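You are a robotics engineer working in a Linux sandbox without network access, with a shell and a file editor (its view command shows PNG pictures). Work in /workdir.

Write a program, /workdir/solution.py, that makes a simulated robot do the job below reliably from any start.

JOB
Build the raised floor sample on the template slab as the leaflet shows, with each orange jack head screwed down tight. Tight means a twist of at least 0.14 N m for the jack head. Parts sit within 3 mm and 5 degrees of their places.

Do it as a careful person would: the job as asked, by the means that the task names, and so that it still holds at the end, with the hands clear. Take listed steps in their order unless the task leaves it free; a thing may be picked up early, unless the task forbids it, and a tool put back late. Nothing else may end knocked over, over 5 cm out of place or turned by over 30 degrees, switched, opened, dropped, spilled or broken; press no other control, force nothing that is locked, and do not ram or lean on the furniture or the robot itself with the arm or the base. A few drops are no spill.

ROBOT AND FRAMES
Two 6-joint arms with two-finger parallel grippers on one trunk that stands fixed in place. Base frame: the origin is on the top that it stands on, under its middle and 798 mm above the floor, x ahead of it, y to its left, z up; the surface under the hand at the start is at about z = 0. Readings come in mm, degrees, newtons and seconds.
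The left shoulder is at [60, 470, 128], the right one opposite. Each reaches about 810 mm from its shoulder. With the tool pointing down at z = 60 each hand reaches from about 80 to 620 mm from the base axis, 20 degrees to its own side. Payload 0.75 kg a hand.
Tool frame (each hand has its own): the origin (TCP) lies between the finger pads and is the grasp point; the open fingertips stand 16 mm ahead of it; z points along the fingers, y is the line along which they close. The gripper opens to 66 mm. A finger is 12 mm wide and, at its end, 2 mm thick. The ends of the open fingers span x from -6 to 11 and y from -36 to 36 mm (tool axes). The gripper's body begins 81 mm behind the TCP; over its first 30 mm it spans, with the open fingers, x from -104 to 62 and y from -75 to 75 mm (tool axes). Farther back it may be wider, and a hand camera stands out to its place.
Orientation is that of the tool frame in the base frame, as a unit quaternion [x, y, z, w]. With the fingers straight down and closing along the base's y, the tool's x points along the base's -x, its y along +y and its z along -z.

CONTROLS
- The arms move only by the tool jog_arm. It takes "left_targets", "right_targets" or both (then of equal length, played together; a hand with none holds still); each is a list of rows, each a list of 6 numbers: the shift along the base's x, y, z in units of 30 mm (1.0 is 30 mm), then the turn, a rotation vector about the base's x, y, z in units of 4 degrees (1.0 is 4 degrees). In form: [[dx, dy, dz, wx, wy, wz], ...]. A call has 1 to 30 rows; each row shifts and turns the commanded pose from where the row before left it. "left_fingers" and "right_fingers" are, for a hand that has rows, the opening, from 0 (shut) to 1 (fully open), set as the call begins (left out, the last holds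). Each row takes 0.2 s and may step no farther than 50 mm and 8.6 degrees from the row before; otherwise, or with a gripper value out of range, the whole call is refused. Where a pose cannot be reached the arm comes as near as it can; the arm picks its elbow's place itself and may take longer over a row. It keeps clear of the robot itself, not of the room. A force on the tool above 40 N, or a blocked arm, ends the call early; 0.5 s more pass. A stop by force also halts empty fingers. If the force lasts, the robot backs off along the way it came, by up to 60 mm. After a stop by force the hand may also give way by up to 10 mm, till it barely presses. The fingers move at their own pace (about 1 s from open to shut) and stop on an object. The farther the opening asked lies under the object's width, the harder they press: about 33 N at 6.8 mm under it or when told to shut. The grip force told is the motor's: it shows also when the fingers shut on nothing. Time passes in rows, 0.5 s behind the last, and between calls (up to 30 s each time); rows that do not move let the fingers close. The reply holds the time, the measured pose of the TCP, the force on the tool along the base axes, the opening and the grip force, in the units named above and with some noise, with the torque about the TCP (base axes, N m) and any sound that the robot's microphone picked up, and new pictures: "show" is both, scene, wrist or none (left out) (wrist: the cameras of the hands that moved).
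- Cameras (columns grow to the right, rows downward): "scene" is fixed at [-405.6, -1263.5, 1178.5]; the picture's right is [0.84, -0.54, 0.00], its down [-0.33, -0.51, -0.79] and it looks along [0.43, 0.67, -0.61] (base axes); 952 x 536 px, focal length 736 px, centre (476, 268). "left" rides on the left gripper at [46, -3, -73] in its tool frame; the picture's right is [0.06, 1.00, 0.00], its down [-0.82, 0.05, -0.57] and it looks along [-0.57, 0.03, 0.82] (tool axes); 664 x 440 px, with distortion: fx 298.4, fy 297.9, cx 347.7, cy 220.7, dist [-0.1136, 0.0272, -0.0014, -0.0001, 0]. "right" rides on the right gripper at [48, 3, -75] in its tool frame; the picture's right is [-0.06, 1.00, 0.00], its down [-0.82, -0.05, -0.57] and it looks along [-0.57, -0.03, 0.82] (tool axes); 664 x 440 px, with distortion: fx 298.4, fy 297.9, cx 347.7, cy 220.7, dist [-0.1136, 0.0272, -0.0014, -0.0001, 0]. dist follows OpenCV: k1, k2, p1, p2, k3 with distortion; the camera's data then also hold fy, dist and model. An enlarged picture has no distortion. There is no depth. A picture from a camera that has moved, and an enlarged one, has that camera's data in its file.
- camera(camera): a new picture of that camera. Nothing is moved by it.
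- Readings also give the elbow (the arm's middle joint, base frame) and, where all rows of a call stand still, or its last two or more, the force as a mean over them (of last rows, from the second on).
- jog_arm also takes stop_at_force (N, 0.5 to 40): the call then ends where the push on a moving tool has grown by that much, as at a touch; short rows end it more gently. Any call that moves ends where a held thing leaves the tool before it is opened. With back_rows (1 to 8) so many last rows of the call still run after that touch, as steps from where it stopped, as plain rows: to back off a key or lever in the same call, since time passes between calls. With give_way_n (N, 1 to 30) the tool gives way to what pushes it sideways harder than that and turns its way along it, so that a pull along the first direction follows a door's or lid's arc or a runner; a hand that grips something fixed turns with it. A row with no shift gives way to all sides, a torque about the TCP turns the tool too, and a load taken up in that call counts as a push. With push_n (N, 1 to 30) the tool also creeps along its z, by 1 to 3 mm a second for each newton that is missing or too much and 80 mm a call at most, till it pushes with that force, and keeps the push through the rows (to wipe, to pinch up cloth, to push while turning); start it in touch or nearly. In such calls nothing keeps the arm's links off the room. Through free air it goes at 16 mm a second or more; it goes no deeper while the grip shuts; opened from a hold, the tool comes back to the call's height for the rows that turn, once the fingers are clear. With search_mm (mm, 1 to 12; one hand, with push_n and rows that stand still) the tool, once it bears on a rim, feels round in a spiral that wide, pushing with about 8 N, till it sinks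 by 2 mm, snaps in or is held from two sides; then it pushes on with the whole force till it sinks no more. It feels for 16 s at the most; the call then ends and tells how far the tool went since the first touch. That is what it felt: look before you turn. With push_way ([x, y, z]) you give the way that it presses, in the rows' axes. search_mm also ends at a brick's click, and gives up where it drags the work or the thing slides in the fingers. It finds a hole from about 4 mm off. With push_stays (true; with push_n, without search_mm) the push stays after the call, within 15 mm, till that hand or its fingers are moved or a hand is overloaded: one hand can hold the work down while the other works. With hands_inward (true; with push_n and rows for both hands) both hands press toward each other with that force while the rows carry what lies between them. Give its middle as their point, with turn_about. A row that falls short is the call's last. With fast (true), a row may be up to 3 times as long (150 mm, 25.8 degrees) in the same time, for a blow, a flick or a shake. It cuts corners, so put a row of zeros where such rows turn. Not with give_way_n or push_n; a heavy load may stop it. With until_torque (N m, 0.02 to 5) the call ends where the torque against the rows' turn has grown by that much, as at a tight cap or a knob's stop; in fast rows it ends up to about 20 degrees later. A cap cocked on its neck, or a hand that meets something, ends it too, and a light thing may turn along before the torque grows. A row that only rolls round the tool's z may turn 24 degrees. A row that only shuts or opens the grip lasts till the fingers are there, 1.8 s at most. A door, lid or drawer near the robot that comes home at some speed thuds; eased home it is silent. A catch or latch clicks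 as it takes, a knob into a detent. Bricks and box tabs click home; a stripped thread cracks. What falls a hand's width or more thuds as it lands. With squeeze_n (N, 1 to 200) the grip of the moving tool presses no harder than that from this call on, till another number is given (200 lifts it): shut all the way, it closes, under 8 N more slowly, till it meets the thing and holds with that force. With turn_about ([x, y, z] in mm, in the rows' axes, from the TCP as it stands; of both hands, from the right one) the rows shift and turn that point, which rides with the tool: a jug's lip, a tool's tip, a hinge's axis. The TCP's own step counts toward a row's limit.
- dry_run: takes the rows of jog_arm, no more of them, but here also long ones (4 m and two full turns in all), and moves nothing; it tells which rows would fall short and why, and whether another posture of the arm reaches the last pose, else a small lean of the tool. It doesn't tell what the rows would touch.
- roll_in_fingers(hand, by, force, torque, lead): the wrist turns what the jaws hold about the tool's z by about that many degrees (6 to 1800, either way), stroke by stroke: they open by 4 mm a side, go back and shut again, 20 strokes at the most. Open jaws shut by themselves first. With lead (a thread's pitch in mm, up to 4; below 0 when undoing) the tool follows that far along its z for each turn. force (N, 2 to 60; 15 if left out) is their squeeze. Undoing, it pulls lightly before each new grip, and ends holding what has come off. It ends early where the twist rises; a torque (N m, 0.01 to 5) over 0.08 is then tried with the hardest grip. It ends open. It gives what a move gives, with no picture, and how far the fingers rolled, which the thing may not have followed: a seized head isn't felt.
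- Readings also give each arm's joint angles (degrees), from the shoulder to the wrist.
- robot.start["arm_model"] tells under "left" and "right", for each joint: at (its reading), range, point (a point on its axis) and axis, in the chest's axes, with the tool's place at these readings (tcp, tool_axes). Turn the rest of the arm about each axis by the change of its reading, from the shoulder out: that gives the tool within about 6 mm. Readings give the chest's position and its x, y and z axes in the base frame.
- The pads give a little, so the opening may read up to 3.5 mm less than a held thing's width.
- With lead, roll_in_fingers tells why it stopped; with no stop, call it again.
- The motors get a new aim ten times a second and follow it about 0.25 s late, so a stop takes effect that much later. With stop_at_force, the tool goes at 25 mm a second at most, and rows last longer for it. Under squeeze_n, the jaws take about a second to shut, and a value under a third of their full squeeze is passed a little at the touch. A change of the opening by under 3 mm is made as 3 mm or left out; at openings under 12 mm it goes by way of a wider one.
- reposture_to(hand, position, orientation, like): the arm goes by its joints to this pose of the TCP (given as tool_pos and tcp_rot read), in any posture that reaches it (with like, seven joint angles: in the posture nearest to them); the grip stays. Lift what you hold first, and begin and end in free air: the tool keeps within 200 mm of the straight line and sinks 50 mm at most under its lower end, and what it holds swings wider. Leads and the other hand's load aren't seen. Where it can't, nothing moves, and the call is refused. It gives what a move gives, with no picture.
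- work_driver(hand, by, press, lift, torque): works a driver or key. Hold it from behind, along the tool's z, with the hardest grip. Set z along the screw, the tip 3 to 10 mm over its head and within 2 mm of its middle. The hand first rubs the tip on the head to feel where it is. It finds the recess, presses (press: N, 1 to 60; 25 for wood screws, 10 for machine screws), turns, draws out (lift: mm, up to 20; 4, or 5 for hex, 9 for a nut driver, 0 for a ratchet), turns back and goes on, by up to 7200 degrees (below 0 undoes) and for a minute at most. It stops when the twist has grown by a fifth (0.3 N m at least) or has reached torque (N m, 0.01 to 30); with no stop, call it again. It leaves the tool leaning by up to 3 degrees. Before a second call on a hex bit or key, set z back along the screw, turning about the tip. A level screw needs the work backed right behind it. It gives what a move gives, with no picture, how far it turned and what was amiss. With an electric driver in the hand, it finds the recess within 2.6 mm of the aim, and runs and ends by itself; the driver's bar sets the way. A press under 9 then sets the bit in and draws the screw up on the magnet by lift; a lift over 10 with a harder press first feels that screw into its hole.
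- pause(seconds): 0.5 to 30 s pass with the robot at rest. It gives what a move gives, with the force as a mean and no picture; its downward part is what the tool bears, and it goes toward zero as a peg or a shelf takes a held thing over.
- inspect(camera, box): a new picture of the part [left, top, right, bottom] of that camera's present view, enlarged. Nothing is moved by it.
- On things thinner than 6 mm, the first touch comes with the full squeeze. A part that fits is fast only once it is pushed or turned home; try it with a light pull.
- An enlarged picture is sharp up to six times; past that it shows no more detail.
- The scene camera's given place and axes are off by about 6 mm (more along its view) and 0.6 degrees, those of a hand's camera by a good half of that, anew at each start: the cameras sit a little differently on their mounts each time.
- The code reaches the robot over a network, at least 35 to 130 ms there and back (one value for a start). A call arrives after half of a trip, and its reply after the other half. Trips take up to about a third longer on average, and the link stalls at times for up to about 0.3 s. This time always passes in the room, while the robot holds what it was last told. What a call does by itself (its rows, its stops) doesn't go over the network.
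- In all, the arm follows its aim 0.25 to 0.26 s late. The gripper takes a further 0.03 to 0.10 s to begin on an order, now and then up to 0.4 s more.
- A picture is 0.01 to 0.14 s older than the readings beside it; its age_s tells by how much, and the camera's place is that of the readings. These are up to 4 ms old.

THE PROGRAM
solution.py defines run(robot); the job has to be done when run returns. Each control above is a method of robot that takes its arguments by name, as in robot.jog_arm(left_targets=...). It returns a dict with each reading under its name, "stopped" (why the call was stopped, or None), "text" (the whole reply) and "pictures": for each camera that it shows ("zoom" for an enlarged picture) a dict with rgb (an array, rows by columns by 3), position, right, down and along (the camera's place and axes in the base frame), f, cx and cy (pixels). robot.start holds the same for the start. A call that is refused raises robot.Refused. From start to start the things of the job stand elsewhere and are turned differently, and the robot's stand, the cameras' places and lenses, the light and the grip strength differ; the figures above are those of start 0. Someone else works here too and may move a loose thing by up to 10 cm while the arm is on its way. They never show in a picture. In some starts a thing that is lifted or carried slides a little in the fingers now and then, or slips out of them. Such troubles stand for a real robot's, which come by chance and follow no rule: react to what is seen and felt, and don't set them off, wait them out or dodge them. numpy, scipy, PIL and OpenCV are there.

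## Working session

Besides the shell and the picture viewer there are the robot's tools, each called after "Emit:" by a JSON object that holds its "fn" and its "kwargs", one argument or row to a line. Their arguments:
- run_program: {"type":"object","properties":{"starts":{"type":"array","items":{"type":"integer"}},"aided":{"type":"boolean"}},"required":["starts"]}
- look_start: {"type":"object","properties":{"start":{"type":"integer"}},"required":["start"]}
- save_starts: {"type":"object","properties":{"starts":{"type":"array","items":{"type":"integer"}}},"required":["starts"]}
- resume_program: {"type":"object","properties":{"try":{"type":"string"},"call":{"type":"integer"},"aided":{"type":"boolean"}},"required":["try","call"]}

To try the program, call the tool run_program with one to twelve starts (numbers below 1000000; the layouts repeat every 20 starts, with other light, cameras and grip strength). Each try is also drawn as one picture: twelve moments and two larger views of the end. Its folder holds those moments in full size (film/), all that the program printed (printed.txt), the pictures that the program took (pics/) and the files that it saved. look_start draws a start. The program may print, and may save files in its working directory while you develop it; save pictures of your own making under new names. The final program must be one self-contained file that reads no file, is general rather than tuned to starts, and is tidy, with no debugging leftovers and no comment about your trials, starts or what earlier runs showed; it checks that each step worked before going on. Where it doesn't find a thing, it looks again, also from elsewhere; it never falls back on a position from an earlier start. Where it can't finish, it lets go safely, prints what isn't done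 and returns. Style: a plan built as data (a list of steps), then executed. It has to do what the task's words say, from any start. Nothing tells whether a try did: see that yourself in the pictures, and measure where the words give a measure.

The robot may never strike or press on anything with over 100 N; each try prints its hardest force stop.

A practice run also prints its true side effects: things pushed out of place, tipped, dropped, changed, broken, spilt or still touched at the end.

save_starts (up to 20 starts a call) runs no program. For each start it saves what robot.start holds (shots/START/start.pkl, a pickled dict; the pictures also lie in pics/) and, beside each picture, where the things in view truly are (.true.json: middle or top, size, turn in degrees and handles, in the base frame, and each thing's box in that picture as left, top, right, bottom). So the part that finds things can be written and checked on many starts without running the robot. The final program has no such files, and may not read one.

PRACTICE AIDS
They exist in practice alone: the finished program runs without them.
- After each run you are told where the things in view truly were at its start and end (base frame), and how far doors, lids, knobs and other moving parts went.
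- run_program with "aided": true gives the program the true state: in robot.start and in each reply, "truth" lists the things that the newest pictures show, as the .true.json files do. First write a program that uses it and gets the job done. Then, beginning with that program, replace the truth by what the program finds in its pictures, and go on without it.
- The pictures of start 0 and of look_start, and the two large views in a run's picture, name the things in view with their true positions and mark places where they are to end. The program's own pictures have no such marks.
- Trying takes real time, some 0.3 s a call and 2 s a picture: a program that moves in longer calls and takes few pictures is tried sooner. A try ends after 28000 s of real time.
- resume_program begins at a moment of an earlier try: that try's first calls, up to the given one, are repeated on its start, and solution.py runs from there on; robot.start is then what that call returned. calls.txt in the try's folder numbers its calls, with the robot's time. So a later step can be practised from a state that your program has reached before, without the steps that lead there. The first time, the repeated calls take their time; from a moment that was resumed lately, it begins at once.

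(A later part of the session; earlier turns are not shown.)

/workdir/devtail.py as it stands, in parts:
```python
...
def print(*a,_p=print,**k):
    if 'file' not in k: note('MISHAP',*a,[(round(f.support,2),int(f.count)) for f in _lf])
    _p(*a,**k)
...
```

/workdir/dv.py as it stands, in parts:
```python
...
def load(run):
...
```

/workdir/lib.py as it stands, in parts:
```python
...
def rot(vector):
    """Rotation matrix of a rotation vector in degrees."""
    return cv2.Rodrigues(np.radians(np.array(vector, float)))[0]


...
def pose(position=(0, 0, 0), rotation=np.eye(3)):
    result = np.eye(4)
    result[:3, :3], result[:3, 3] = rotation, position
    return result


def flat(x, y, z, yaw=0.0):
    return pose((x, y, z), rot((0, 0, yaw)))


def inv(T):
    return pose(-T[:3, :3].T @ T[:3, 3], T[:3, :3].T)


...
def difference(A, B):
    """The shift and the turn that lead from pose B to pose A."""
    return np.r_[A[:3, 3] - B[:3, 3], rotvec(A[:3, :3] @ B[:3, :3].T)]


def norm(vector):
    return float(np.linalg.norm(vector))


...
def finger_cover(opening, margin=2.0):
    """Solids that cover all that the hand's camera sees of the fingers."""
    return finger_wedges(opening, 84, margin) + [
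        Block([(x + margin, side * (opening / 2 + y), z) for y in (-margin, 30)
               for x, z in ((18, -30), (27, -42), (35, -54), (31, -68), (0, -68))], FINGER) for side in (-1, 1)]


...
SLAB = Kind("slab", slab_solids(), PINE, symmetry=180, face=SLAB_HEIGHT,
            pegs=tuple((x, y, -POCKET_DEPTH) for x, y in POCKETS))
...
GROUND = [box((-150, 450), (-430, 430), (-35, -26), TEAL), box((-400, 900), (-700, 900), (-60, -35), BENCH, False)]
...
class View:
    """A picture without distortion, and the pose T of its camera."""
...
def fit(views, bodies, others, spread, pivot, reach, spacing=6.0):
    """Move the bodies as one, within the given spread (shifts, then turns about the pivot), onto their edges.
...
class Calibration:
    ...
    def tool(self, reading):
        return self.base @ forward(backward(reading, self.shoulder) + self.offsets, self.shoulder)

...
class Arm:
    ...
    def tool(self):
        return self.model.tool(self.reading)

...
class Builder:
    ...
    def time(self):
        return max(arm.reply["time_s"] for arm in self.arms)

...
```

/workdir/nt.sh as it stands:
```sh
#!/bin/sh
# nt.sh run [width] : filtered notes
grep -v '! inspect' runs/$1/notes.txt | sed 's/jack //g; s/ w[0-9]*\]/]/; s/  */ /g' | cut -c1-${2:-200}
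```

View /workdir/v/a.png

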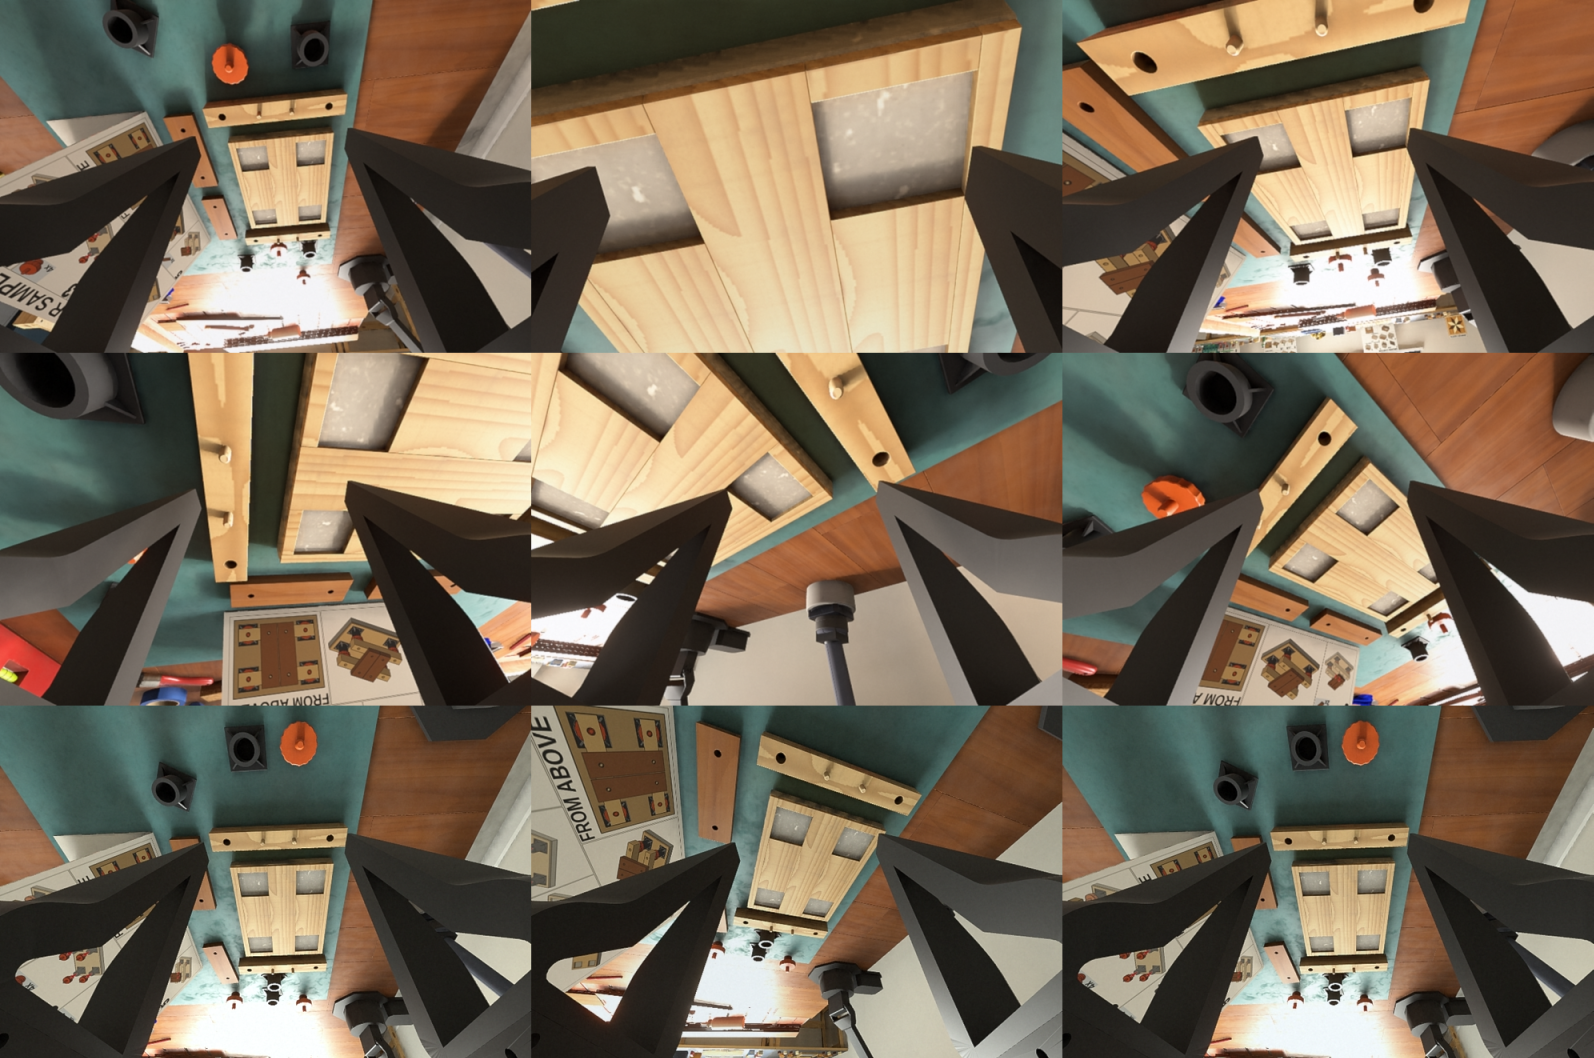

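```bash
cd /workdir && cat > t30.py <<'E'
import sys,time,dv,numpy as np,itertools
from lib import *
np.set_printoptions(suppress=True,precision=1,linewidth=200)
run=sys.argv[1];c=float(sys.argv[2]);L,P=dv.load('runs/'+run)
slab=flat(345,c,35)
class R: pass
r=R();r.start=dict(L[0][3]);r.start['pictures']={h:dv.pic(f'runs/{run}/pics/000_{h}.png') for h in('left','right')}
import pickle
st=pickle.load(open('runs/'+run+'/snaps.pkl','rb'))
for p in P[:int(sys.argv[3])]:
    if p['f']>400: continue
    v=View(p);v.blind=[(finger_cover(66),inv(v.T)@dv.tool(p['read'],p['cam']))]
    T0=v.T.copy();res=[];t=time.time()
    for a,b in itertools.product((-6,-3,0,3,6),repeat=2):
        v.T=T0@pose(rotation=rot((a,b,0)))
        M=fit([v],[(SLAB.solids,slab)],[(GROUND,slab)],[6]*3+[2]*3,v.eye,3+np.radians(2)*norm(v.eye-slab[:3,3])).M
        v.T=inv(M)@v.T
        f=fit([v],[(SLAB.solids,slab)],[(GROUND,slab)],[20]*3+[5]*3,slab[:3,3],4)
        res.append((f.support,f.count,difference(inv(f.M)@v.T,T0),a,b))
    res.sort(key=lambda r:-r[0])
    print(p['n'],p['cam'],'%.2f %d'%res[0][:2],res[0][2],np.array([r[0] for r in res[:12]]).round(2)*100,'%.2fs'%((time.time()-t)/25))
E
OMP_NUM_THREADS=1 python3 t30.py 013_start21 -30 9; OMP_NUM_THREADS=1 python3 t30.py 013_start22 -30 12; OMP_NUM_THREADS=1 python3 t30.py 013_start20 -30 8
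```

```text
3 right 0.67 82 [-6.4  0.1 -9.1  4.7 -0.2 -1.6] [67. 67. 67. 67. 67. 67. 49. 46. 37. 36. 36. 35.] 0.05s
4 right 0.68 83 [-6.1 -0.2 -9.1  4.7 -0.1 -1.6] [68. 68. 68. 68. 68. 68. 49. 37. 37. 37. 36. 36.] 0.05s
7 right 0.61 140 [-6.8  3.6 -3.8  4.2  1.4 -4.4] [61. 61. 60. 54. 54. 54. 52. 51. 33. 32. 31. 31.] 0.06s
9 right 0.69 102 [ 1.5  5.9 -0.2  4.1  2.1 -4.2] [69. 69. 69. 69. 67. 65. 65. 65. 45. 43. 42. 36.] 0.05s
11 right 0.72 110 [-8.  -2.9 -4.6  4.1  1.3 -4.5] [72. 71. 70. 70. 70. 70. 70. 68. 42. 38. 37. 32.] 0.05s
13 right 0.67 108 [-3.   4.5 -1.3  4.3  2.4 -3.5] [67. 67. 67. 67. 67. 66. 66. 64. 47. 31. 30. 29.] 0.06s
15 right 0.58 104 [-4.4  6.1  1.5  4.   3.3 -4.3] [58. 57. 55. 54. 54. 54. 52. 45. 32. 32. 30. 29.] 0.06s
17 right 0.59 106 [-11.7  -3.1  -3.9   4.9  -0.6  -5.2] [59. 59. 59. 55. 53. 51. 51. 45. 45. 37. 36. 36.] 0.06s
3 right 0.66 80 [ 0.   1.3 -0.3 -1.8 -1.   1.8] [66. 66. 66. 66. 66. 66. 41. 41. 40. 36. 36. 35.] 0.05s
4 right 0.66 78 [ 0.2  1.3 -0.1 -1.8 -0.9  1.8] [66. 65. 65. 65. 65. 65. 40. 40. 39. 36. 35. 35.] 0.05s
6 right 0.72 75 [ 3.6  0.8 -0.6 -1.4 -1.2  1.8] [72. 72. 72. 72. 72. 72. 72. 37. 36. 36. 36. 36.] 0.05s
7 right 0.72 76 [ 3.6  0.9 -0.5 -1.4 -1.2  1.8] [72. 72. 72. 72. 71. 71. 71. 37. 37. 37. 36. 36.] 0.05s
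9 right 0.67 71 [-2.6  3.1  1.6 -2.  -1.5  1.7] [67. 67. 67. 66. 66. 65. 44. 44. 38. 37. 33. 33.] 0.05s
10 right 0.67 76 [-2.5  2.7  1.4 -1.9 -1.5  1.7] [67. 66. 66. 66. 66. 65. 65. 44. 44. 36. 32. 31.] 0.05s
14 right 0.69 81 [-0.3  1.1 -0.1 -1.8 -1.   1.8] [69. 68. 68. 67. 67. 67. 41. 40. 40. 36. 35. 35.] 0.05s
15 right 0.69 81 [-0.3  1.2  0.  -1.8 -1.   1.8] [69. 69. 68. 68. 68. 68. 40. 40. 39. 36. 35. 35.] 0.05s
18 right 0.67 174 [ 1.1  2.3  0.  -1.7 -1.7  3. ] [67. 67. 66. 66. 66. 60. 55. 49. 49. 40. 39. 36.] 0.06s
20 right 0.71 75 [ 2.   4.7  2.  -2.8 -0.9  2.6] [71. 70. 70. 70. 70. 70. 69. 69. 69. 69. 36. 35.] 0.05s
22 right 0.70 114 [-0.4  3.2 -0.4 -1.4 -1.6  2.9] [70. 70. 70. 70. 70. 70. 70. 59. 58. 48. 34. 34.] 0.06s
3 right 0.73 87 [-3.1 -1.  -1.2 -2.1 -1.2 -4.8] [73. 73. 73. 73. 73. 73. 43. 43. 35. 34. 34. 29.] 0.05s
4 right 0.75 89 [-3.2 -1.3 -1.3 -2.1 -1.2 -4.9] [75. 75. 75. 75. 75. 75. 42. 38. 36. 36. 36. 29.] 0.05s
6 right 0.76 73 [-0.1  0.1 -2.2 -1.  -1.3 -4.9] [76. 76. 76. 76. 76. 76. 40. 38. 38. 37. 37. 37.] 0.06s
7 right 0.77 74 [ 0.1  0.  -2.2 -1.  -1.3 -4.9] [77. 77. 76. 76. 76. 76. 40. 38. 38. 37. 37. 37.] 0.06s
9 right 0.75 86 [-5.2  0.2  0.4 -2.6 -0.8 -4.9] [75. 75. 75. 74. 74. 73. 37. 37. 36. 32. 32. 32.] 0.06s
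10 right 0.75 86 [-5.2  0.3  0.5 -2.6 -0.8 -4.9] [75. 75. 75. 75. 74. 74. 37. 37. 35. 32. 32. 32.] 0.06s
14 right 0.75 89 [-2.9 -1.3 -1.3 -2.1 -1.2 -4.9] [75. 75. 75. 75. 75. 75. 47. 43. 38. 37. 36. 36.] 0.05s
15 right 0.75 89 [-2.9 -1.3 -1.4 -2.1 -1.2 -4.9] [75. 75. 75. 75. 75. 75. 49. 43. 38. 37. 36. 36.] 0.05s
```

```bash
cd /workdir && ./nt.sh 013_start24 250 | awk '/STEP 5 /,0' | grep -v 'locate' | head -80; python3 - <<'E'
import pickle,numpy as np
np.set_printoptions(suppress=True,precision=1,linewidth=200)
L=pickle.load(open('/workdir/runs/013_start24/log.pkl','rb'))
for i,name,k,d,p in L[-32:]:
    rows=np.array(k.get('right_targets',[[0]*6]))
    print(i,name,len(rows),rows.sum(0)*[30,30,30,4,4,4],d.get('right_tool_pos'),d.get('right_grip_width'),d.get('right_joint angles'),[ (a,b) for a,b in d.items() if 'reach' in a or 'sound' in a or 'micro' in a])
E
```

```text
[159 t219] STEP 5 set head at (60, -95)
[159 t219] way 0.3 right [ 507.4 -365.6 9.3 0.7 0. ] lean 0.71 0.0 yaw 0 121 grip [ 0. 0. 27.] leeway 40.23 38.74
[161 t223] search head 0.83(0.80) [ 506. -366. 35.] t1 | 0.83(0.80) [ 506. -366. 36.] t1
[165 t228] down [ 0.2 -1.4 0.2 0. 0.2 -0.4] F 1.3
[167 t231] took 50.9 24.3
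[169 t236] refit head 0.69 [-0.1 0. -0.9 -0. -0.5 0. ]
[169 t236] held [ 0.1 0. -0.9 -0.4 0.3 -0. ] w 50.9
[182 t247] lower -0.32 -3.3,-1.4,22.2,0.1:1 -0.6,0.8,20.7,0.2:0 -0.1,-0.2,18.6,0.1:1 -0.3,-0.4,14.5,0.1:1 2.0,-1.0,13.0,0.1:1 0.9,-1.0,10.2,-0.0:1 0.3,-0.3,9.4,-0.0:2 0.1,0.0,7.4,-0.0:-0 -0.5,-0.5,5.5,-0.2:1 0.3,0.4,5.2,-0.2:2 -0.4,-0.4,2.5,-0.2:1 -0
[186 t250] refit head 0.78 [ 0.4 -2. -0.6 -1.4 0.4 0. ]
[186 t250] refit head 0.78 [ 0.1 -1.7 -0.7 -1.4 0.4 0. ]
[186 t250] measured head [ 59.2 -96.9 26.3 1.4 119.7]
[186 t250] STEP 6 screw head at (60, -95)
[188 t253] refit head 0.78 [-0.2 -0.9 0.5 -1.1 0.2 0. ]
[188 t253] measured head [ 59.9 -97.5 26.8 2.6 119.8]
[193 t258] down [-0.1 -0.6 3.1 0.3 -0.3 0. ] F 0.2
[194 t320] ! roll_in_fingers None {'fingers rolled': 920.0, 'strokes': 6}
[197 t328] refit head 0.78 [ 0.1 -0.9 2. -0.9 0.4 -0. ]
[197 t328] refit head 0.78 [ 0.1 -1.1 -4. -1.2 0.4 -0. ]
[197 t328] refit head 0.78 [ 0.1 -1.3 -9.9 -1.6 0.3 -0. ]
[197 t328] measured head [ 59.7 -96.4 17. 1.6 119.7]
[197 t328] MISHAP screw head at (60, -95): the head isn't down tight [(0.78, 62), (0.78, 65)]
[201 t332] refit head 0.79 [ 0.1 0. -0.4 -0.4 0. -0. ]
[201 t332] measured head [ 59.7 -96.3 16.6 2. 119.7]
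[206 t337] down [ 0.2 -1.1 1.1 0.3 -0.3 0.1] F 0.0
[207 t354] ! roll_in_fingers the twist at the wrist rose to the torque asked for {'fingers rolled': 151.0, 'strokes': 3}
[210 t360] refit head 0.78 [ 0.1 -1.1 0. -0.7 0.5 0. ]
[210 t360] refit head 0.78 [ 0.1 -1.4 -5.9 -1.1 0.5 0. ]
[210 t360] refit head 0.78 [ 0. -1.6 -11.8 -1.5 0.8 0. ]
[210 t360] measured head [ 59.6 -96.4 14.8 1.2 119.7]
[210 t360] STEP 7 set head at (-60, -95)
[210 t360] way 0.09 right [ 314.4 -409.1 10.2 1.4 0. ] lean 1.44 0.0 yaw 0 61 grip [ 0. 0. 27.] leeway 35.9 52.56
[212 t364] search head 0.83(0.79) [ 313. -408. 36.] t0 | 0.83(0.79) [ 313. -408. 36.] t1
[216 t368] down [ 0.5 -0.6 -0.2 -0.1 0.2 -0.2] F 2.8
[218 t371] took 52.4 9.8
[219 t373] ! jog_arm stopped in row 5 (right hand): the held thing left the tool; the commanded pose is now the measured one {'stopped in row 5 (right hand)': 'the held thing left the tool; the commanded pose is now the measured one'}
[219 t373] MISHAP set head at (-60, -95): the right arm stopped: stopped in row 5 (right hand): the held thing left the tool; the commanded pose is now the measured one [(0.79, 69), (0.79, 69)]
[221 t376] refind
[223 t378] search head 0.77(0.76) [ 243. -388. 34.] t0
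[223 t378] way 0.04 right [ 243.7 -388.4 8.7 0.8 15. ] lean 0.77 0.0 yaw 15 61 grip [ 0. 0. 27.] leeway 26.62 52.56
[225 t380] search head 0.73(0.78) [ 244. -388. 35.] t139 | 0.59(0.51) [ 245. -388. 33.] t3
[225 t380] way 0.07 right [ 259.9 -392.7 54.1 139. 126.3] lean 0.0 0.0 yaw 30 61 grip [ 0. 0. 27.] leeway 30.48 52.56
[225 t380] righting 50.23 right lean 45.0 94.02
[227 t386] search head 0.73(0.78) [ 245. -388. 35.] t138 | 0.73(0.77) [ 245. -388. 35.] t138
[228 t387] ! jog_arm None {'right hand out of reach, approached as far as the arm can': "row 2 (row 2: the arm would meet the robot's body; short by 5.0 mm and 0.0 degrees)"}
[228 t387] MISHAP set head at (-60, -95): the right arm stopped: out of reach [(0.53, 61), (0.77, 87)]
[230 t390] way 0.07 right [ 260.3 -393. 53.4 138.8 126. ] lean 0.0 0.0 yaw 30 61 grip [ 0. 0. 27.] leeway 30.56 52.56
[230 t390] righting 50.01 right lean 45.0 93.84
[232 t392] search head 0.73(0.77) [ 245. -387. 35.] t138 | 0.72(0.77) [ 245. -387. 35.] t138
[233 t393] ! jog_arm None {'right hand out of reach, approached as far as the arm can': "row 2 (row 2: the arm would meet the robot's body; short by 7.0 mm and 0.0 degrees)"}
[233 t393] MISHAP set head at (-60, -95): the right arm stopped: out of reach [(0.54, 64), (0.77, 88)]
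[235 t396] way 0.07 right [ 260.3 -392.3 53.4 138.8 126.1] lean 0.0 0.0 yaw 30 61 grip [ 0. 0. 27.] leeway 30.6 52.56
[235 t396] righting 50.04 right lean 45.0 93.85
[237 t397] search head 0.73(0.77) [ 245. -388. 35.] t138 | 0.73(0.76) [ 245. -388. 35.] t138
[238 t399] ! jog_arm None {'right hand out of reach, approached as far as the arm can': "row 2 (row 2: the arm would meet the robot's body; short by 6.0 mm and 0.0 degrees)"}
[238 t399] MISHAP set head at (-60, -95): the right arm stopped: out of reach [(0.53, 63), (0.77, 91)]
[240 t401] way 0.07 right [ 260.4 -392.6 53.4 138.8 126.1] lean 0.0 0.0 yaw 30 61 grip [ 0. 0. 27.] leeway 30.59 52.56
[240 t401] righting 50.06 right lean 45.0 93.84
[242 t403] search head 0.73(0.77) [ 245. -388. 35.] t138 | 0.73(0.77) [ 245. -388. 35.] t138
[243 t404] ! jog_arm None {'right hand out of reach, approached as far as the arm can': "row 1 (row 1: the arm would meet the robot's body; short by 5.0 mm and 0.0 degrees)"}
[243 t404] MISHAP set head at (-60, -95): the right arm stopped: out of reach [(0.56, 66), (0.77, 88)]
[245 t407] MISHAP Not done: set head at (-60, -95); screw head at (-60, -95); set head at (60, 95); screw head at (60, 95); set head at (-60, 95); screw head at (-60, 95); set batten at (60, 0); set batten at (-60, 0); set floorboard at (0, 28.5); se
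[247 t412] END
216 jog_arm 1 [-0.9  0.8 -7.9  0.1  0.1  0.3] [319.9, -411.2, 38.3] 65.7 [13.4, -4.7, 0.0, 135.0, -1.1, 49.0, 7.5] []
217 jog_arm 1 [0. 0. 0. 0. 0. 0.] [319.9, -410.9, 37.8] 51.3 [13.7, -4.7, 0.0, 135.1, -1.4, 48.7, 7.7] []
218 jog_arm 5 [ 0.3  0.4 37.4  0.8  0.1  0. ] [313.6, -411.4, 67.7] 52.4 [13.3, -8.9, 0.0, 132.6, -0.4, 56.8, 6.3] []
219 jog_arm 13 [-36.3 289.9  42.9  -0.3  -0.5  60.3] [302.0, -342.4, 131.1] 4.9 [27.6, -12.3, 0.0, 122.4, 0.3, 70.6, 6.1] []
220 jog_arm 1 [0. 0. 0. 0. 0. 0.] [302.5, -342.6, 131.4] 66.1 [27.6, -12.3, 0.0, 122.3, 0.2, 70.6, 6.3] []
221 jog_arm 5 [ 0.3 -0.3 55.4 -0.1 -0.2 -0.5] [302.3, -342.6, 180.2] 66.1 [27.6, -14.3, 0.0, 114.6, 0.2, 81.2, 6.5] []
222 jog_arm 5 [-53.7 -28.5  84.8  -0.8  -2.3  13.4] [250.6, -368.5, 272.4] 66.1 [29.2, -27.0, 0.0, 107.5, -1.3, 98.7, -5.5] []
223 inspect 1 [0 0 0 0 0 0] None None None []
224 jog_arm 6 [   0.9  -18.8 -179.3    0.6   -0.8  -12.8] [251.2, -387.2, 97.5] 66.1 [24.9, -24.8, 0.0, 140.1, -1.8, 62.2, 4.0] []
225 inspect 1 [0 0 0 0 0 0] None None None []
226 jog_arm 22 [ -3.6   8.2  -0.3 -67.6 -15.7 135.4] [246.4, -381.9, 95.4] 66.1 [68.2, -31.8, 0.0, 158.2, -53.6, 60.8, -71.7] []
227 inspect 1 [0 0 0 0 0 0] None None None []
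228 jog_arm 3 [  0.1   0.4 -20.3   0.8   0.2  -0.5] [246.5, -380.1, 87.1] 66.1 [68.1, -30.0, 0.0, 159.0, -54.8, 58.9, -69.6] [('right hand out of reach, approached as far as the arm can', "row 2 (row 2: the arm would meet the robot's body; short by 5.0 mm and 0.0 degrees)")]
229 jog_arm 1 [0. 0. 0. 0. 0. 0.] [246.6, -380.2, 86.9] 66.1 [68.1, -30.0, 0.0, 159.0, -54.9, 58.9, -69.6] []
230 jog_arm 7 [ 0.7 -0.9 56.1 -0.1 -0.4 -0.2] [246.6, -384.7, 138.5] 66.1 [67.9, -39.2, 0.0, 152.6, -49.1, 68.9, -83.8] []
231 jog_arm 3 [ -0.7  -0.5 -52.3  -0.1  -0.6  -1. ] [247.6, -383.6, 92.3] 66.1 [68.0, -30.8, 0.0, 158.7, -54.8, 60.5, -69.0] []
232 inspect 1 [0 0 0 0 0 0] None None None []
233 jog_arm 3 [ -0.4   0.8 -19.7  -0.1   0.2   0.2] [247.8, -383.8, 88.7] 66.1 [68.2, -29.9, 0.0, 159.1, -55.5, 59.9, -67.6] [('right hand out of reach, approached as far as the arm can', "row 2 (row 2: the arm would meet the robot's body; short by 7.0 mm and 0.0 degrees)")]
234 jog_arm 1 [0. 0. 0. 0. 0. 0.] [247.7, -383.9, 88.6] 66.1 [68.2, -29.9, 0.0, 159.2, -55.5, 59.9, -67.6] []
235 jog_arm 7 [ 0.5 -0.9 56.3 -0.1 -0.4 -0.2] [246.5, -386.5, 137.5] 66.1 [68.9, -38.3, 0.0, 152.9, -49.9, 70.2, -81.1] []
236 jog_arm 3 [ -1.8   3.8 -54.1  -0.2   0.4   0.9] [246.2, -378.0, 88.6] 66.1 [69.7, -28.5, 0.0, 158.4, -55.2, 60.6, -67.1] []
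237 inspect 1 [0 0 0 0 0 0] None None None []
238 jog_arm 3 [ -0.3  -0.1 -19.6  -0.    0.2   0.1] [246.1, -378.6, 84.6] 66.1 [69.7, -27.8, 0.0, 159.0, -55.9, 59.8, -65.8] [('right hand out of reach, approached as far as the arm can', "row 2 (row 2: the arm would meet the robot's body; short by 6.0 mm and 0.0 degrees)")]
239 jog_arm 1 [0. 0. 0. 0. 0. 0.] [246.0, -378.7, 84.4] 66.1 [69.7, -27.8, 0.0, 159.0, -55.9, 59.8, -65.8] []
240 jog_arm 7 [ 0.5 -0.9 56.2  0.  -0.5 -0.2] [244.8, -383.5, 136.0] 66.1 [70.0, -37.8, 0.0, 153.0, -50.2, 70.2, -80.1] []
241 jog_arm 3 [ -0.1  -1.8 -49.9   0.3   0.4   0.5] [245.7, -381.2, 92.1] 66.1 [69.2, -31.0, 0.0, 158.9, -54.7, 60.6, -69.5] []
242 inspect 1 [0 0 0 0 0 0] None None None []
243 jog_arm 3 [ -0.4   0.  -19.6  -0.3   0.5   0.4] [245.9, -381.3, 90.7] 66.1 [69.1, -30.7, 0.0, 159.1, -55.0, 60.3, -69.0] [('right hand out of reach, approached as far as the arm can', "row 1 (row 1: the arm would meet the robot's body; short by 5.0 mm and 0.0 degrees)")]
244 jog_arm 1 [0. 0. 0. 0. 0. 0.] [245.8, -381.5, 90.2] 66.1 [69.1, -30.6, 0.0, 159.2, -55.0, 60.2, -68.9] []
245 jog_arm 6 [ 0.5 -1.  55.8 -0.1 -0.4 -0.2] [245.4, -384.6, 139.9] 66.1 [69.2, -39.0, 0.0, 152.7, -49.7, 70.2, -82.5] []
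246 jog_arm 20 [ -11.5  -50.4  155.    64.    15.  -132.1] [237.1, -432.3, 299.4] 66.1 [13.8, -31.6, 0.0, 105.3, -1.8, 106.4, -12.4] []
247 jog_arm 1 [0 0 0 0 0 0] [237.1, -432.3, 299.2] 66.1 [13.8, -31.6, 0.0, 105.4, -1.8, 106.3, -12.4] []
```

```bash
cd /workdir && ./nt.sh 013_start20 200 | awk '/STEP 1 /,/STEP 2 /' | grep 'head' | head -30; ./nt.sh 013_start20 260 | awk '/STEP 5 /,0' | grep -v 'locate\|search head $\|refit' | head -130
```

```text
[48 t72] search head 
[50 t77] search head 
[52 t84] search head 0.66(0.73) [440. 417. 21.] t0
[55 t94] search head 0.84(0.80) [ 496. -321. 35.] t0 | 0.55(0.59) [ 459. -491. 26.] t56
[57 t99] search head 0.77(0.73) [ 496. -321. 33.] t0
[59 t106] search head 0.65(0.70) [ 460. -493. 23.] t56 | 0.61(0.74) [ 496. -322. 34.] t0 | 0.55(0.44) [ 458. -492. 22.] t1
[59 t106] has head [ 495.8 -320.7 9.6 0.6 -0. ]
[59 t106] has head [440.4 416.8 -3.7 0.2 0. ]
[59 t106] has head [ 458.6 -471.9 9.3 56.7 -88.4]
[177 t240] STEP 5 set head at (60, -95)
[179 t243] search head 0.84(0.80) [ 495. -321. 35.] t0 | 0.54(0.58) [ 459. -491. 25.] t55
[179 t243] search batten 0.57(0.50) [ 526. -121. 56.] t9
[179 t243] search floorboard 0.78(0.78) [ 535. -148. 16.] t0
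[181 t248] search head 0.77(0.74) [ 495. -322. 34.] t0
[181 t248] search batten 0.73(0.85) [ 353. -230. 30.] t0
[181 t248] search floorboard 
[183 t255] search head 0.64(0.67) [ 459. -493. 24.] t56 | 0.61(0.74) [ 496. -322. 34.] t0
[183 t255] search batten 0.79(0.79) [ 355. -230. 30.] t0 | 0.46(0.40) [ 534. -107. 35.] t5
[183 t255] search floorboard 0.52(0.46) [ 394. -222. 15.] t5
[186 t264] search batten 
[186 t264] search floorboard 0.61(0.54) [539. 73. 16.] t0 | 0.61(0.62) [ 536. -146. 15.] t1 | 0.48(0.36) [537. -76. 17.] t2
[188 t270] search batten 0.64(0.81) [327. 168. 30.] t1
[188 t270] search floorboard 
[190 t278] search head 0.59(0.65) [440. 417. 21.] t0
[190 t278] search batten 0.71(0.80) [316. 171. 31.] t0 | 0.55(0.44) [534. 42. 39.] t4
[190 t278] search floorboard 0.70(0.54) [539. 72. 17.] t0
[190 t278] has head [ 495.5 -321.3 10.1 0.8 0. ]
[190 t278] has batten [ 354.6 -230.3 8.6 0.4 -0.7]
[190 t278] has floorboard [ 534.9 -147.8 8.8 0.4 89.2]
[190 t278] has batten [316.5 171.1 9.6 0.9 167.3]
[190 t278] has floorboard [539. 72.2 9.3 0.2 89.4]
[190 t278] has head [ 457.8 -472.3 10. 56.5 -83.9]
[190 t278] has head [439.7 416.6 -4.4 0.5 -0. ]
[192 t285] search batten 
[192 t285] search floorboard 0.60(0.63) [ 535. -145. 16.] t1 | 0.58(0.51) [539. 73. 16.] t0
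[194 t291] search batten 0.66(0.83) [325. 169. 30.] t1
[194 t291] search floorboard 
[196 t299] search head 0.62(0.69) [440. 417. 22.] t0
[196 t299] search batten 0.72(0.81) [317. 170. 31.] t0 | 0.56(0.45) [534. 42. 40.] t4
[196 t299] search floorboard 0.71(0.55) [539. 71. 17.] t0
[198 t305] search batten 0.80(0.82) [316. 170. 31.] t0 | 0.47(0.45) [ 532. -121. 37.] t3
[198 t305] search floorboard 0.67(0.54) [ 536. -149. 16.] t0
[200 t312] search head 0.50(0.54) [522. 14. 34.] t1
[200 t312] search batten 0.72(0.84) [316. 171. 32.] t0 | 0.61(0.52) [526. 31. 37.] t2
[200 t312] search floorboard 0.77(0.70) [540. 73. 16.] t0 | 0.62(0.66) [ 536. -147. 16.] t0
[202 t319] search batten 
[202 t319] search floorboard 0.64(0.59) [539. 72. 16.] t0
[204 t326] search batten 0.84(0.84) [316. 171. 32.] t0
[204 t326] search floorboard 0.65(0.62) [540. 73. 16.] t0
[207 t334] search head 0.84(0.80) [ 496. -322. 35.] t0 | 0.56(0.60) [ 459. -492. 25.] t55
[207 t334] search batten 0.58(0.50) [ 527. -122. 55.] t10
[207 t334] search floorboard 0.81(0.81) [ 535. -148. 16.] t0
[209 t340] search head 0.77(0.75) [ 495. -321. 33.] t0
[209 t340] search batten 0.74(0.84) [ 353. -230. 30.] t0
[209 t340] search floorboard 
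[211 t347] search head 0.64(0.66) [ 460. -492. 24.] t56 | 0.61(0.74) [ 496. -321. 33.] t0
[211 t347] search batten 0.79(0.80) [ 355. -230. 30.] t0 | 0.45(0.40) [ 535. -104. 33.] t4
[211 t347] search floorboard 0.54(0.49) [ 394. -221. 15.] t6
[213 t353] search head 0.81(0.75) [ 495. -321. 35.] t0 | 0.46(0.45) [ 527. -220. 32.] t0
[213 t353] search batten 0.85(0.85) [ 354. -231. 31.] t0
[213 t353] search floorboard 
[215 t360] search head 0.48(0.50) [ 460. -492. 22.] t57
[215 t360] search batten 0.74(0.84) [ 354. -232. 30.] t0 | 0.53(0.43) [523. -62. 38.] t2
[215 t360] search floorboard 0.74(0.71) [ 536. -149. 16.] t0 | 0.66(0.75) [539. 72. 16.] t0 | 0.49(0.42) [539. 4. 15.] t0
[217 t368] search head 0.75(0.79) [ 495. -322. 36.] t0
[217 t368] search batten 
[217 t368] search floorboard 0.63(0.80) [ 535. -148. 17.] t0
[219 t374] search head 0.79(0.77) [ 496. -321. 34.] t0
[219 t374] search batten 0.84(0.83) [ 355. -229. 28.] t3
[219 t374] search floorboard 0.68(0.72) [ 537. -147. 15.] t0
[219 t374] has batten [ 353.9 -230.7 9.3 0.3 -0.8]
[219 t374] has batten [316.1 171.2 11.1 0.8 167.3]
[219 t374] has head [ 495.7 -321.3 9.5 0.6 -0. ]
[219 t374] has floorboard [ 535.1 -148.3 8.4 0.3 89.1]
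[219 t374] has floorboard [539.7 72.9 8.8 0.4 89.2]
[219 t374] has head [ 458.9 -471.3 10.1 57. -88.7]
[219 t374] has head [440. 416.8 -3.3 0.5 0. ]
[219 t374] way 0.32 right [ 495.7 -321.3 9.5 0.6 -0. ] lean 0.64 0.0 yaw 0 119 grip [ 0. 0. 27.] leeway 40.45 38.61
[221 t380] search head 0.82(0.77) [ 496. -321. 35.] t0 | 0.81(0.77) [ 496. -321. 35.] t0
[225 t385] down [ 0.5 -0.3 -0. -0. -0.1 -0. ] F 1.3
[227 t388] took 51.1 33.2
[229 t393] held [-0.5 0.1 -0.6 0.2 1. -0. ] w 51.1
[240 t402] lower 0.2 -2.8,1.3,20.8,-0.2:1 -1.4,0.6,17.5,-0.1:1 0.1,-0.6,11.9,0.1:0 1.4,-1.3,11.4,0.1:2 0.8,-1.6,9.1,-0.1:1 0.2,-0.1,8.5,-0.1:1 0.4,0.5,7.5,-0.1:2 -0.0,0.2,5.4,-0.0:1 0.5,0.5,4.3,-0.0:2 0.2,0.5,1.9,-0.0:1 0.2,-0.4,0.2,-0.1:5
[244 t406] measured head [ 59.3 -96.3 26.7 1.1 120. ]
[244 t406] STEP 6 screw head at (60, -95)
[246 t408] measured head [ 59.3 -96.8 26.5 1.6 120. ]
[251 t413] down [ 0.1 0.3 4.5 0.5 -0.5 0.1] F 2.3
[252 t472] ! roll_in_fingers the grip shut on nothing {'fingers rolled': 560.0, 'strokes': 4}
[255 t476] measured head [ 59.8 -95.1 20.3 0.6 120. ]
[255 t476] MISHAP screw head at (60, -95): the head isn't down tight [(0.77, 83), (0.76, 83)]
[259 t480] measured head [ 59.9 -95.4 20.1 1.3 120. ]
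[263 t484] down [-0.6 0.7 0.1 0.2 -0.2 -0. ] F 1.5
[264 t530] ! roll_in_fingers the twist at the wrist rose to the torque asked for {'fingers rolled': 509.0, 'strokes': 5}
[267 t536] measured head [ 59.9 -96.3 14.6 1.7 120. ]
[267 t536] STEP 7 set head at (-60, -95)
[269 t539] search head 0.50(0.53) [ 459. -492. 21.] t57 | 0.49(0.53) [ 459. -492. 23.] t57
[269 t539] search batten 0.49(0.39) [ 528. -117. 42.] t5
[269 t539] search floorboard 0.76(0.76) [ 535. -147. 16.] t0
[271 t545] search batten 0.74(0.84) [ 354. -230. 30.] t0
[271 t545] search floorboard 
[273 t552] search head 0.65(0.69) [ 459. -493. 23.] t56
[273 t552] search batten 0.81(0.81) [ 354. -230. 30.] t0 | 0.46(0.41) [ 533. -107. 35.] t5
[273 t552] search floorboard 0.54(0.47) [ 312. -221. 14.] t6
[276 t561] search batten 
[276 t561] search floorboard 0.64(0.66) [ 536. -147. 15.] t1 | 0.61(0.58) [539. 73. 16.] t0
[278 t567] search batten 0.66(0.83) [325. 169. 30.] t1
[278 t567] search floorboard 
[280 t574] search head 0.65(0.71) [440. 417. 21.] t0
[280 t574] search batten 0.72(0.81) [316. 172. 32.] t0 | 0.55(0.43) [534. 42. 40.] t4
[280 t574] search floorboard 0.71(0.55) [539. 72. 16.] t0
[280 t574] has batten [ 354. -230.1 8.6 0.4 -0.7]
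[280 t574] has floorboard [ 535. -147.4 8.7 0.4 89.1]
[280 t574] has batten [316.2 172. 10.5 0.8 166.9]
[280 t574] has floorboard [539.2 72.2 9. 0.1 89.2]
[280 t574] has head [ 457.4 -472. 9.4 56.4 -83.5]
[280 t574] has head [439.8 417.1 -4.2 0.4 0. ]
[282 t581] search batten 
[282 t581] search floorboard 0.60(0.64) [ 536. -147. 16.] t1 | 0.58(0.51) [539. 72. 16.] t0
[284 t587] search batten 0.66(0.83) [322. 170. 30.] t1
[284 t587] search floorboard 
[286 t595] search head 0.49(0.51) [530. 33. 34.] t0
[286 t595] search batten 0.66(0.78) [316. 172. 33.] t1 | 0.53(0.43) [534. 42. 39.] t4
[286 t595] search floorboard 0.70(0.53) [539. 72. 16.] t0
[288 t601] search batten 0.80(0.82) [316. 171. 30.] t0 | 0.47(0.44) [ 532. -120. 37.] t2
[288 t601] search floorboard 0.69(0.56) [ 536. -148. 16.] t0
[290 t607] search head 0.50(0.52) [523. 14. 33.] t1
[290 t607] search batten 0.70(0.83) [316. 172. 32.] t0 | 0.61(0.52) [524. 31. 39.] t1
[290 t607] search floorboard 0.78(0.71) [540. 74. 16.] t0 | 0.61(0.63) [ 537. -146. 16.] t0
[292 t614] search batten 
[292 t614] search floorboard 0.69(0.71) [539. 73. 15.] t1
[294 t620] search batten 0.84(0.84) [316. 172. 32.] t0
[294 t620] search floorboard 0.65(0.60) [540. 74. 16.] t0
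[297 t628] search head 0.54(0.59) [ 459. -491. 25.] t55
[297 t628] search batten 0.58(0.50) [ 526. -121. 56.] t10
[297 t628] search floorboard 0.80(0.79) [ 535. -148. 16.] t0
[299 t633] search batten 0.74(0.84) [ 353. -230. 30.] t0
[299 t633] search floorboard 
[301 t640] search head 0.63(0.68) [ 459. -493. 24.] t56 | 0.58(0.58) [ 458. -492. 24.] t55
[301 t640] search batten 0.81(0.82) [ 354. -230. 30.] t0
```

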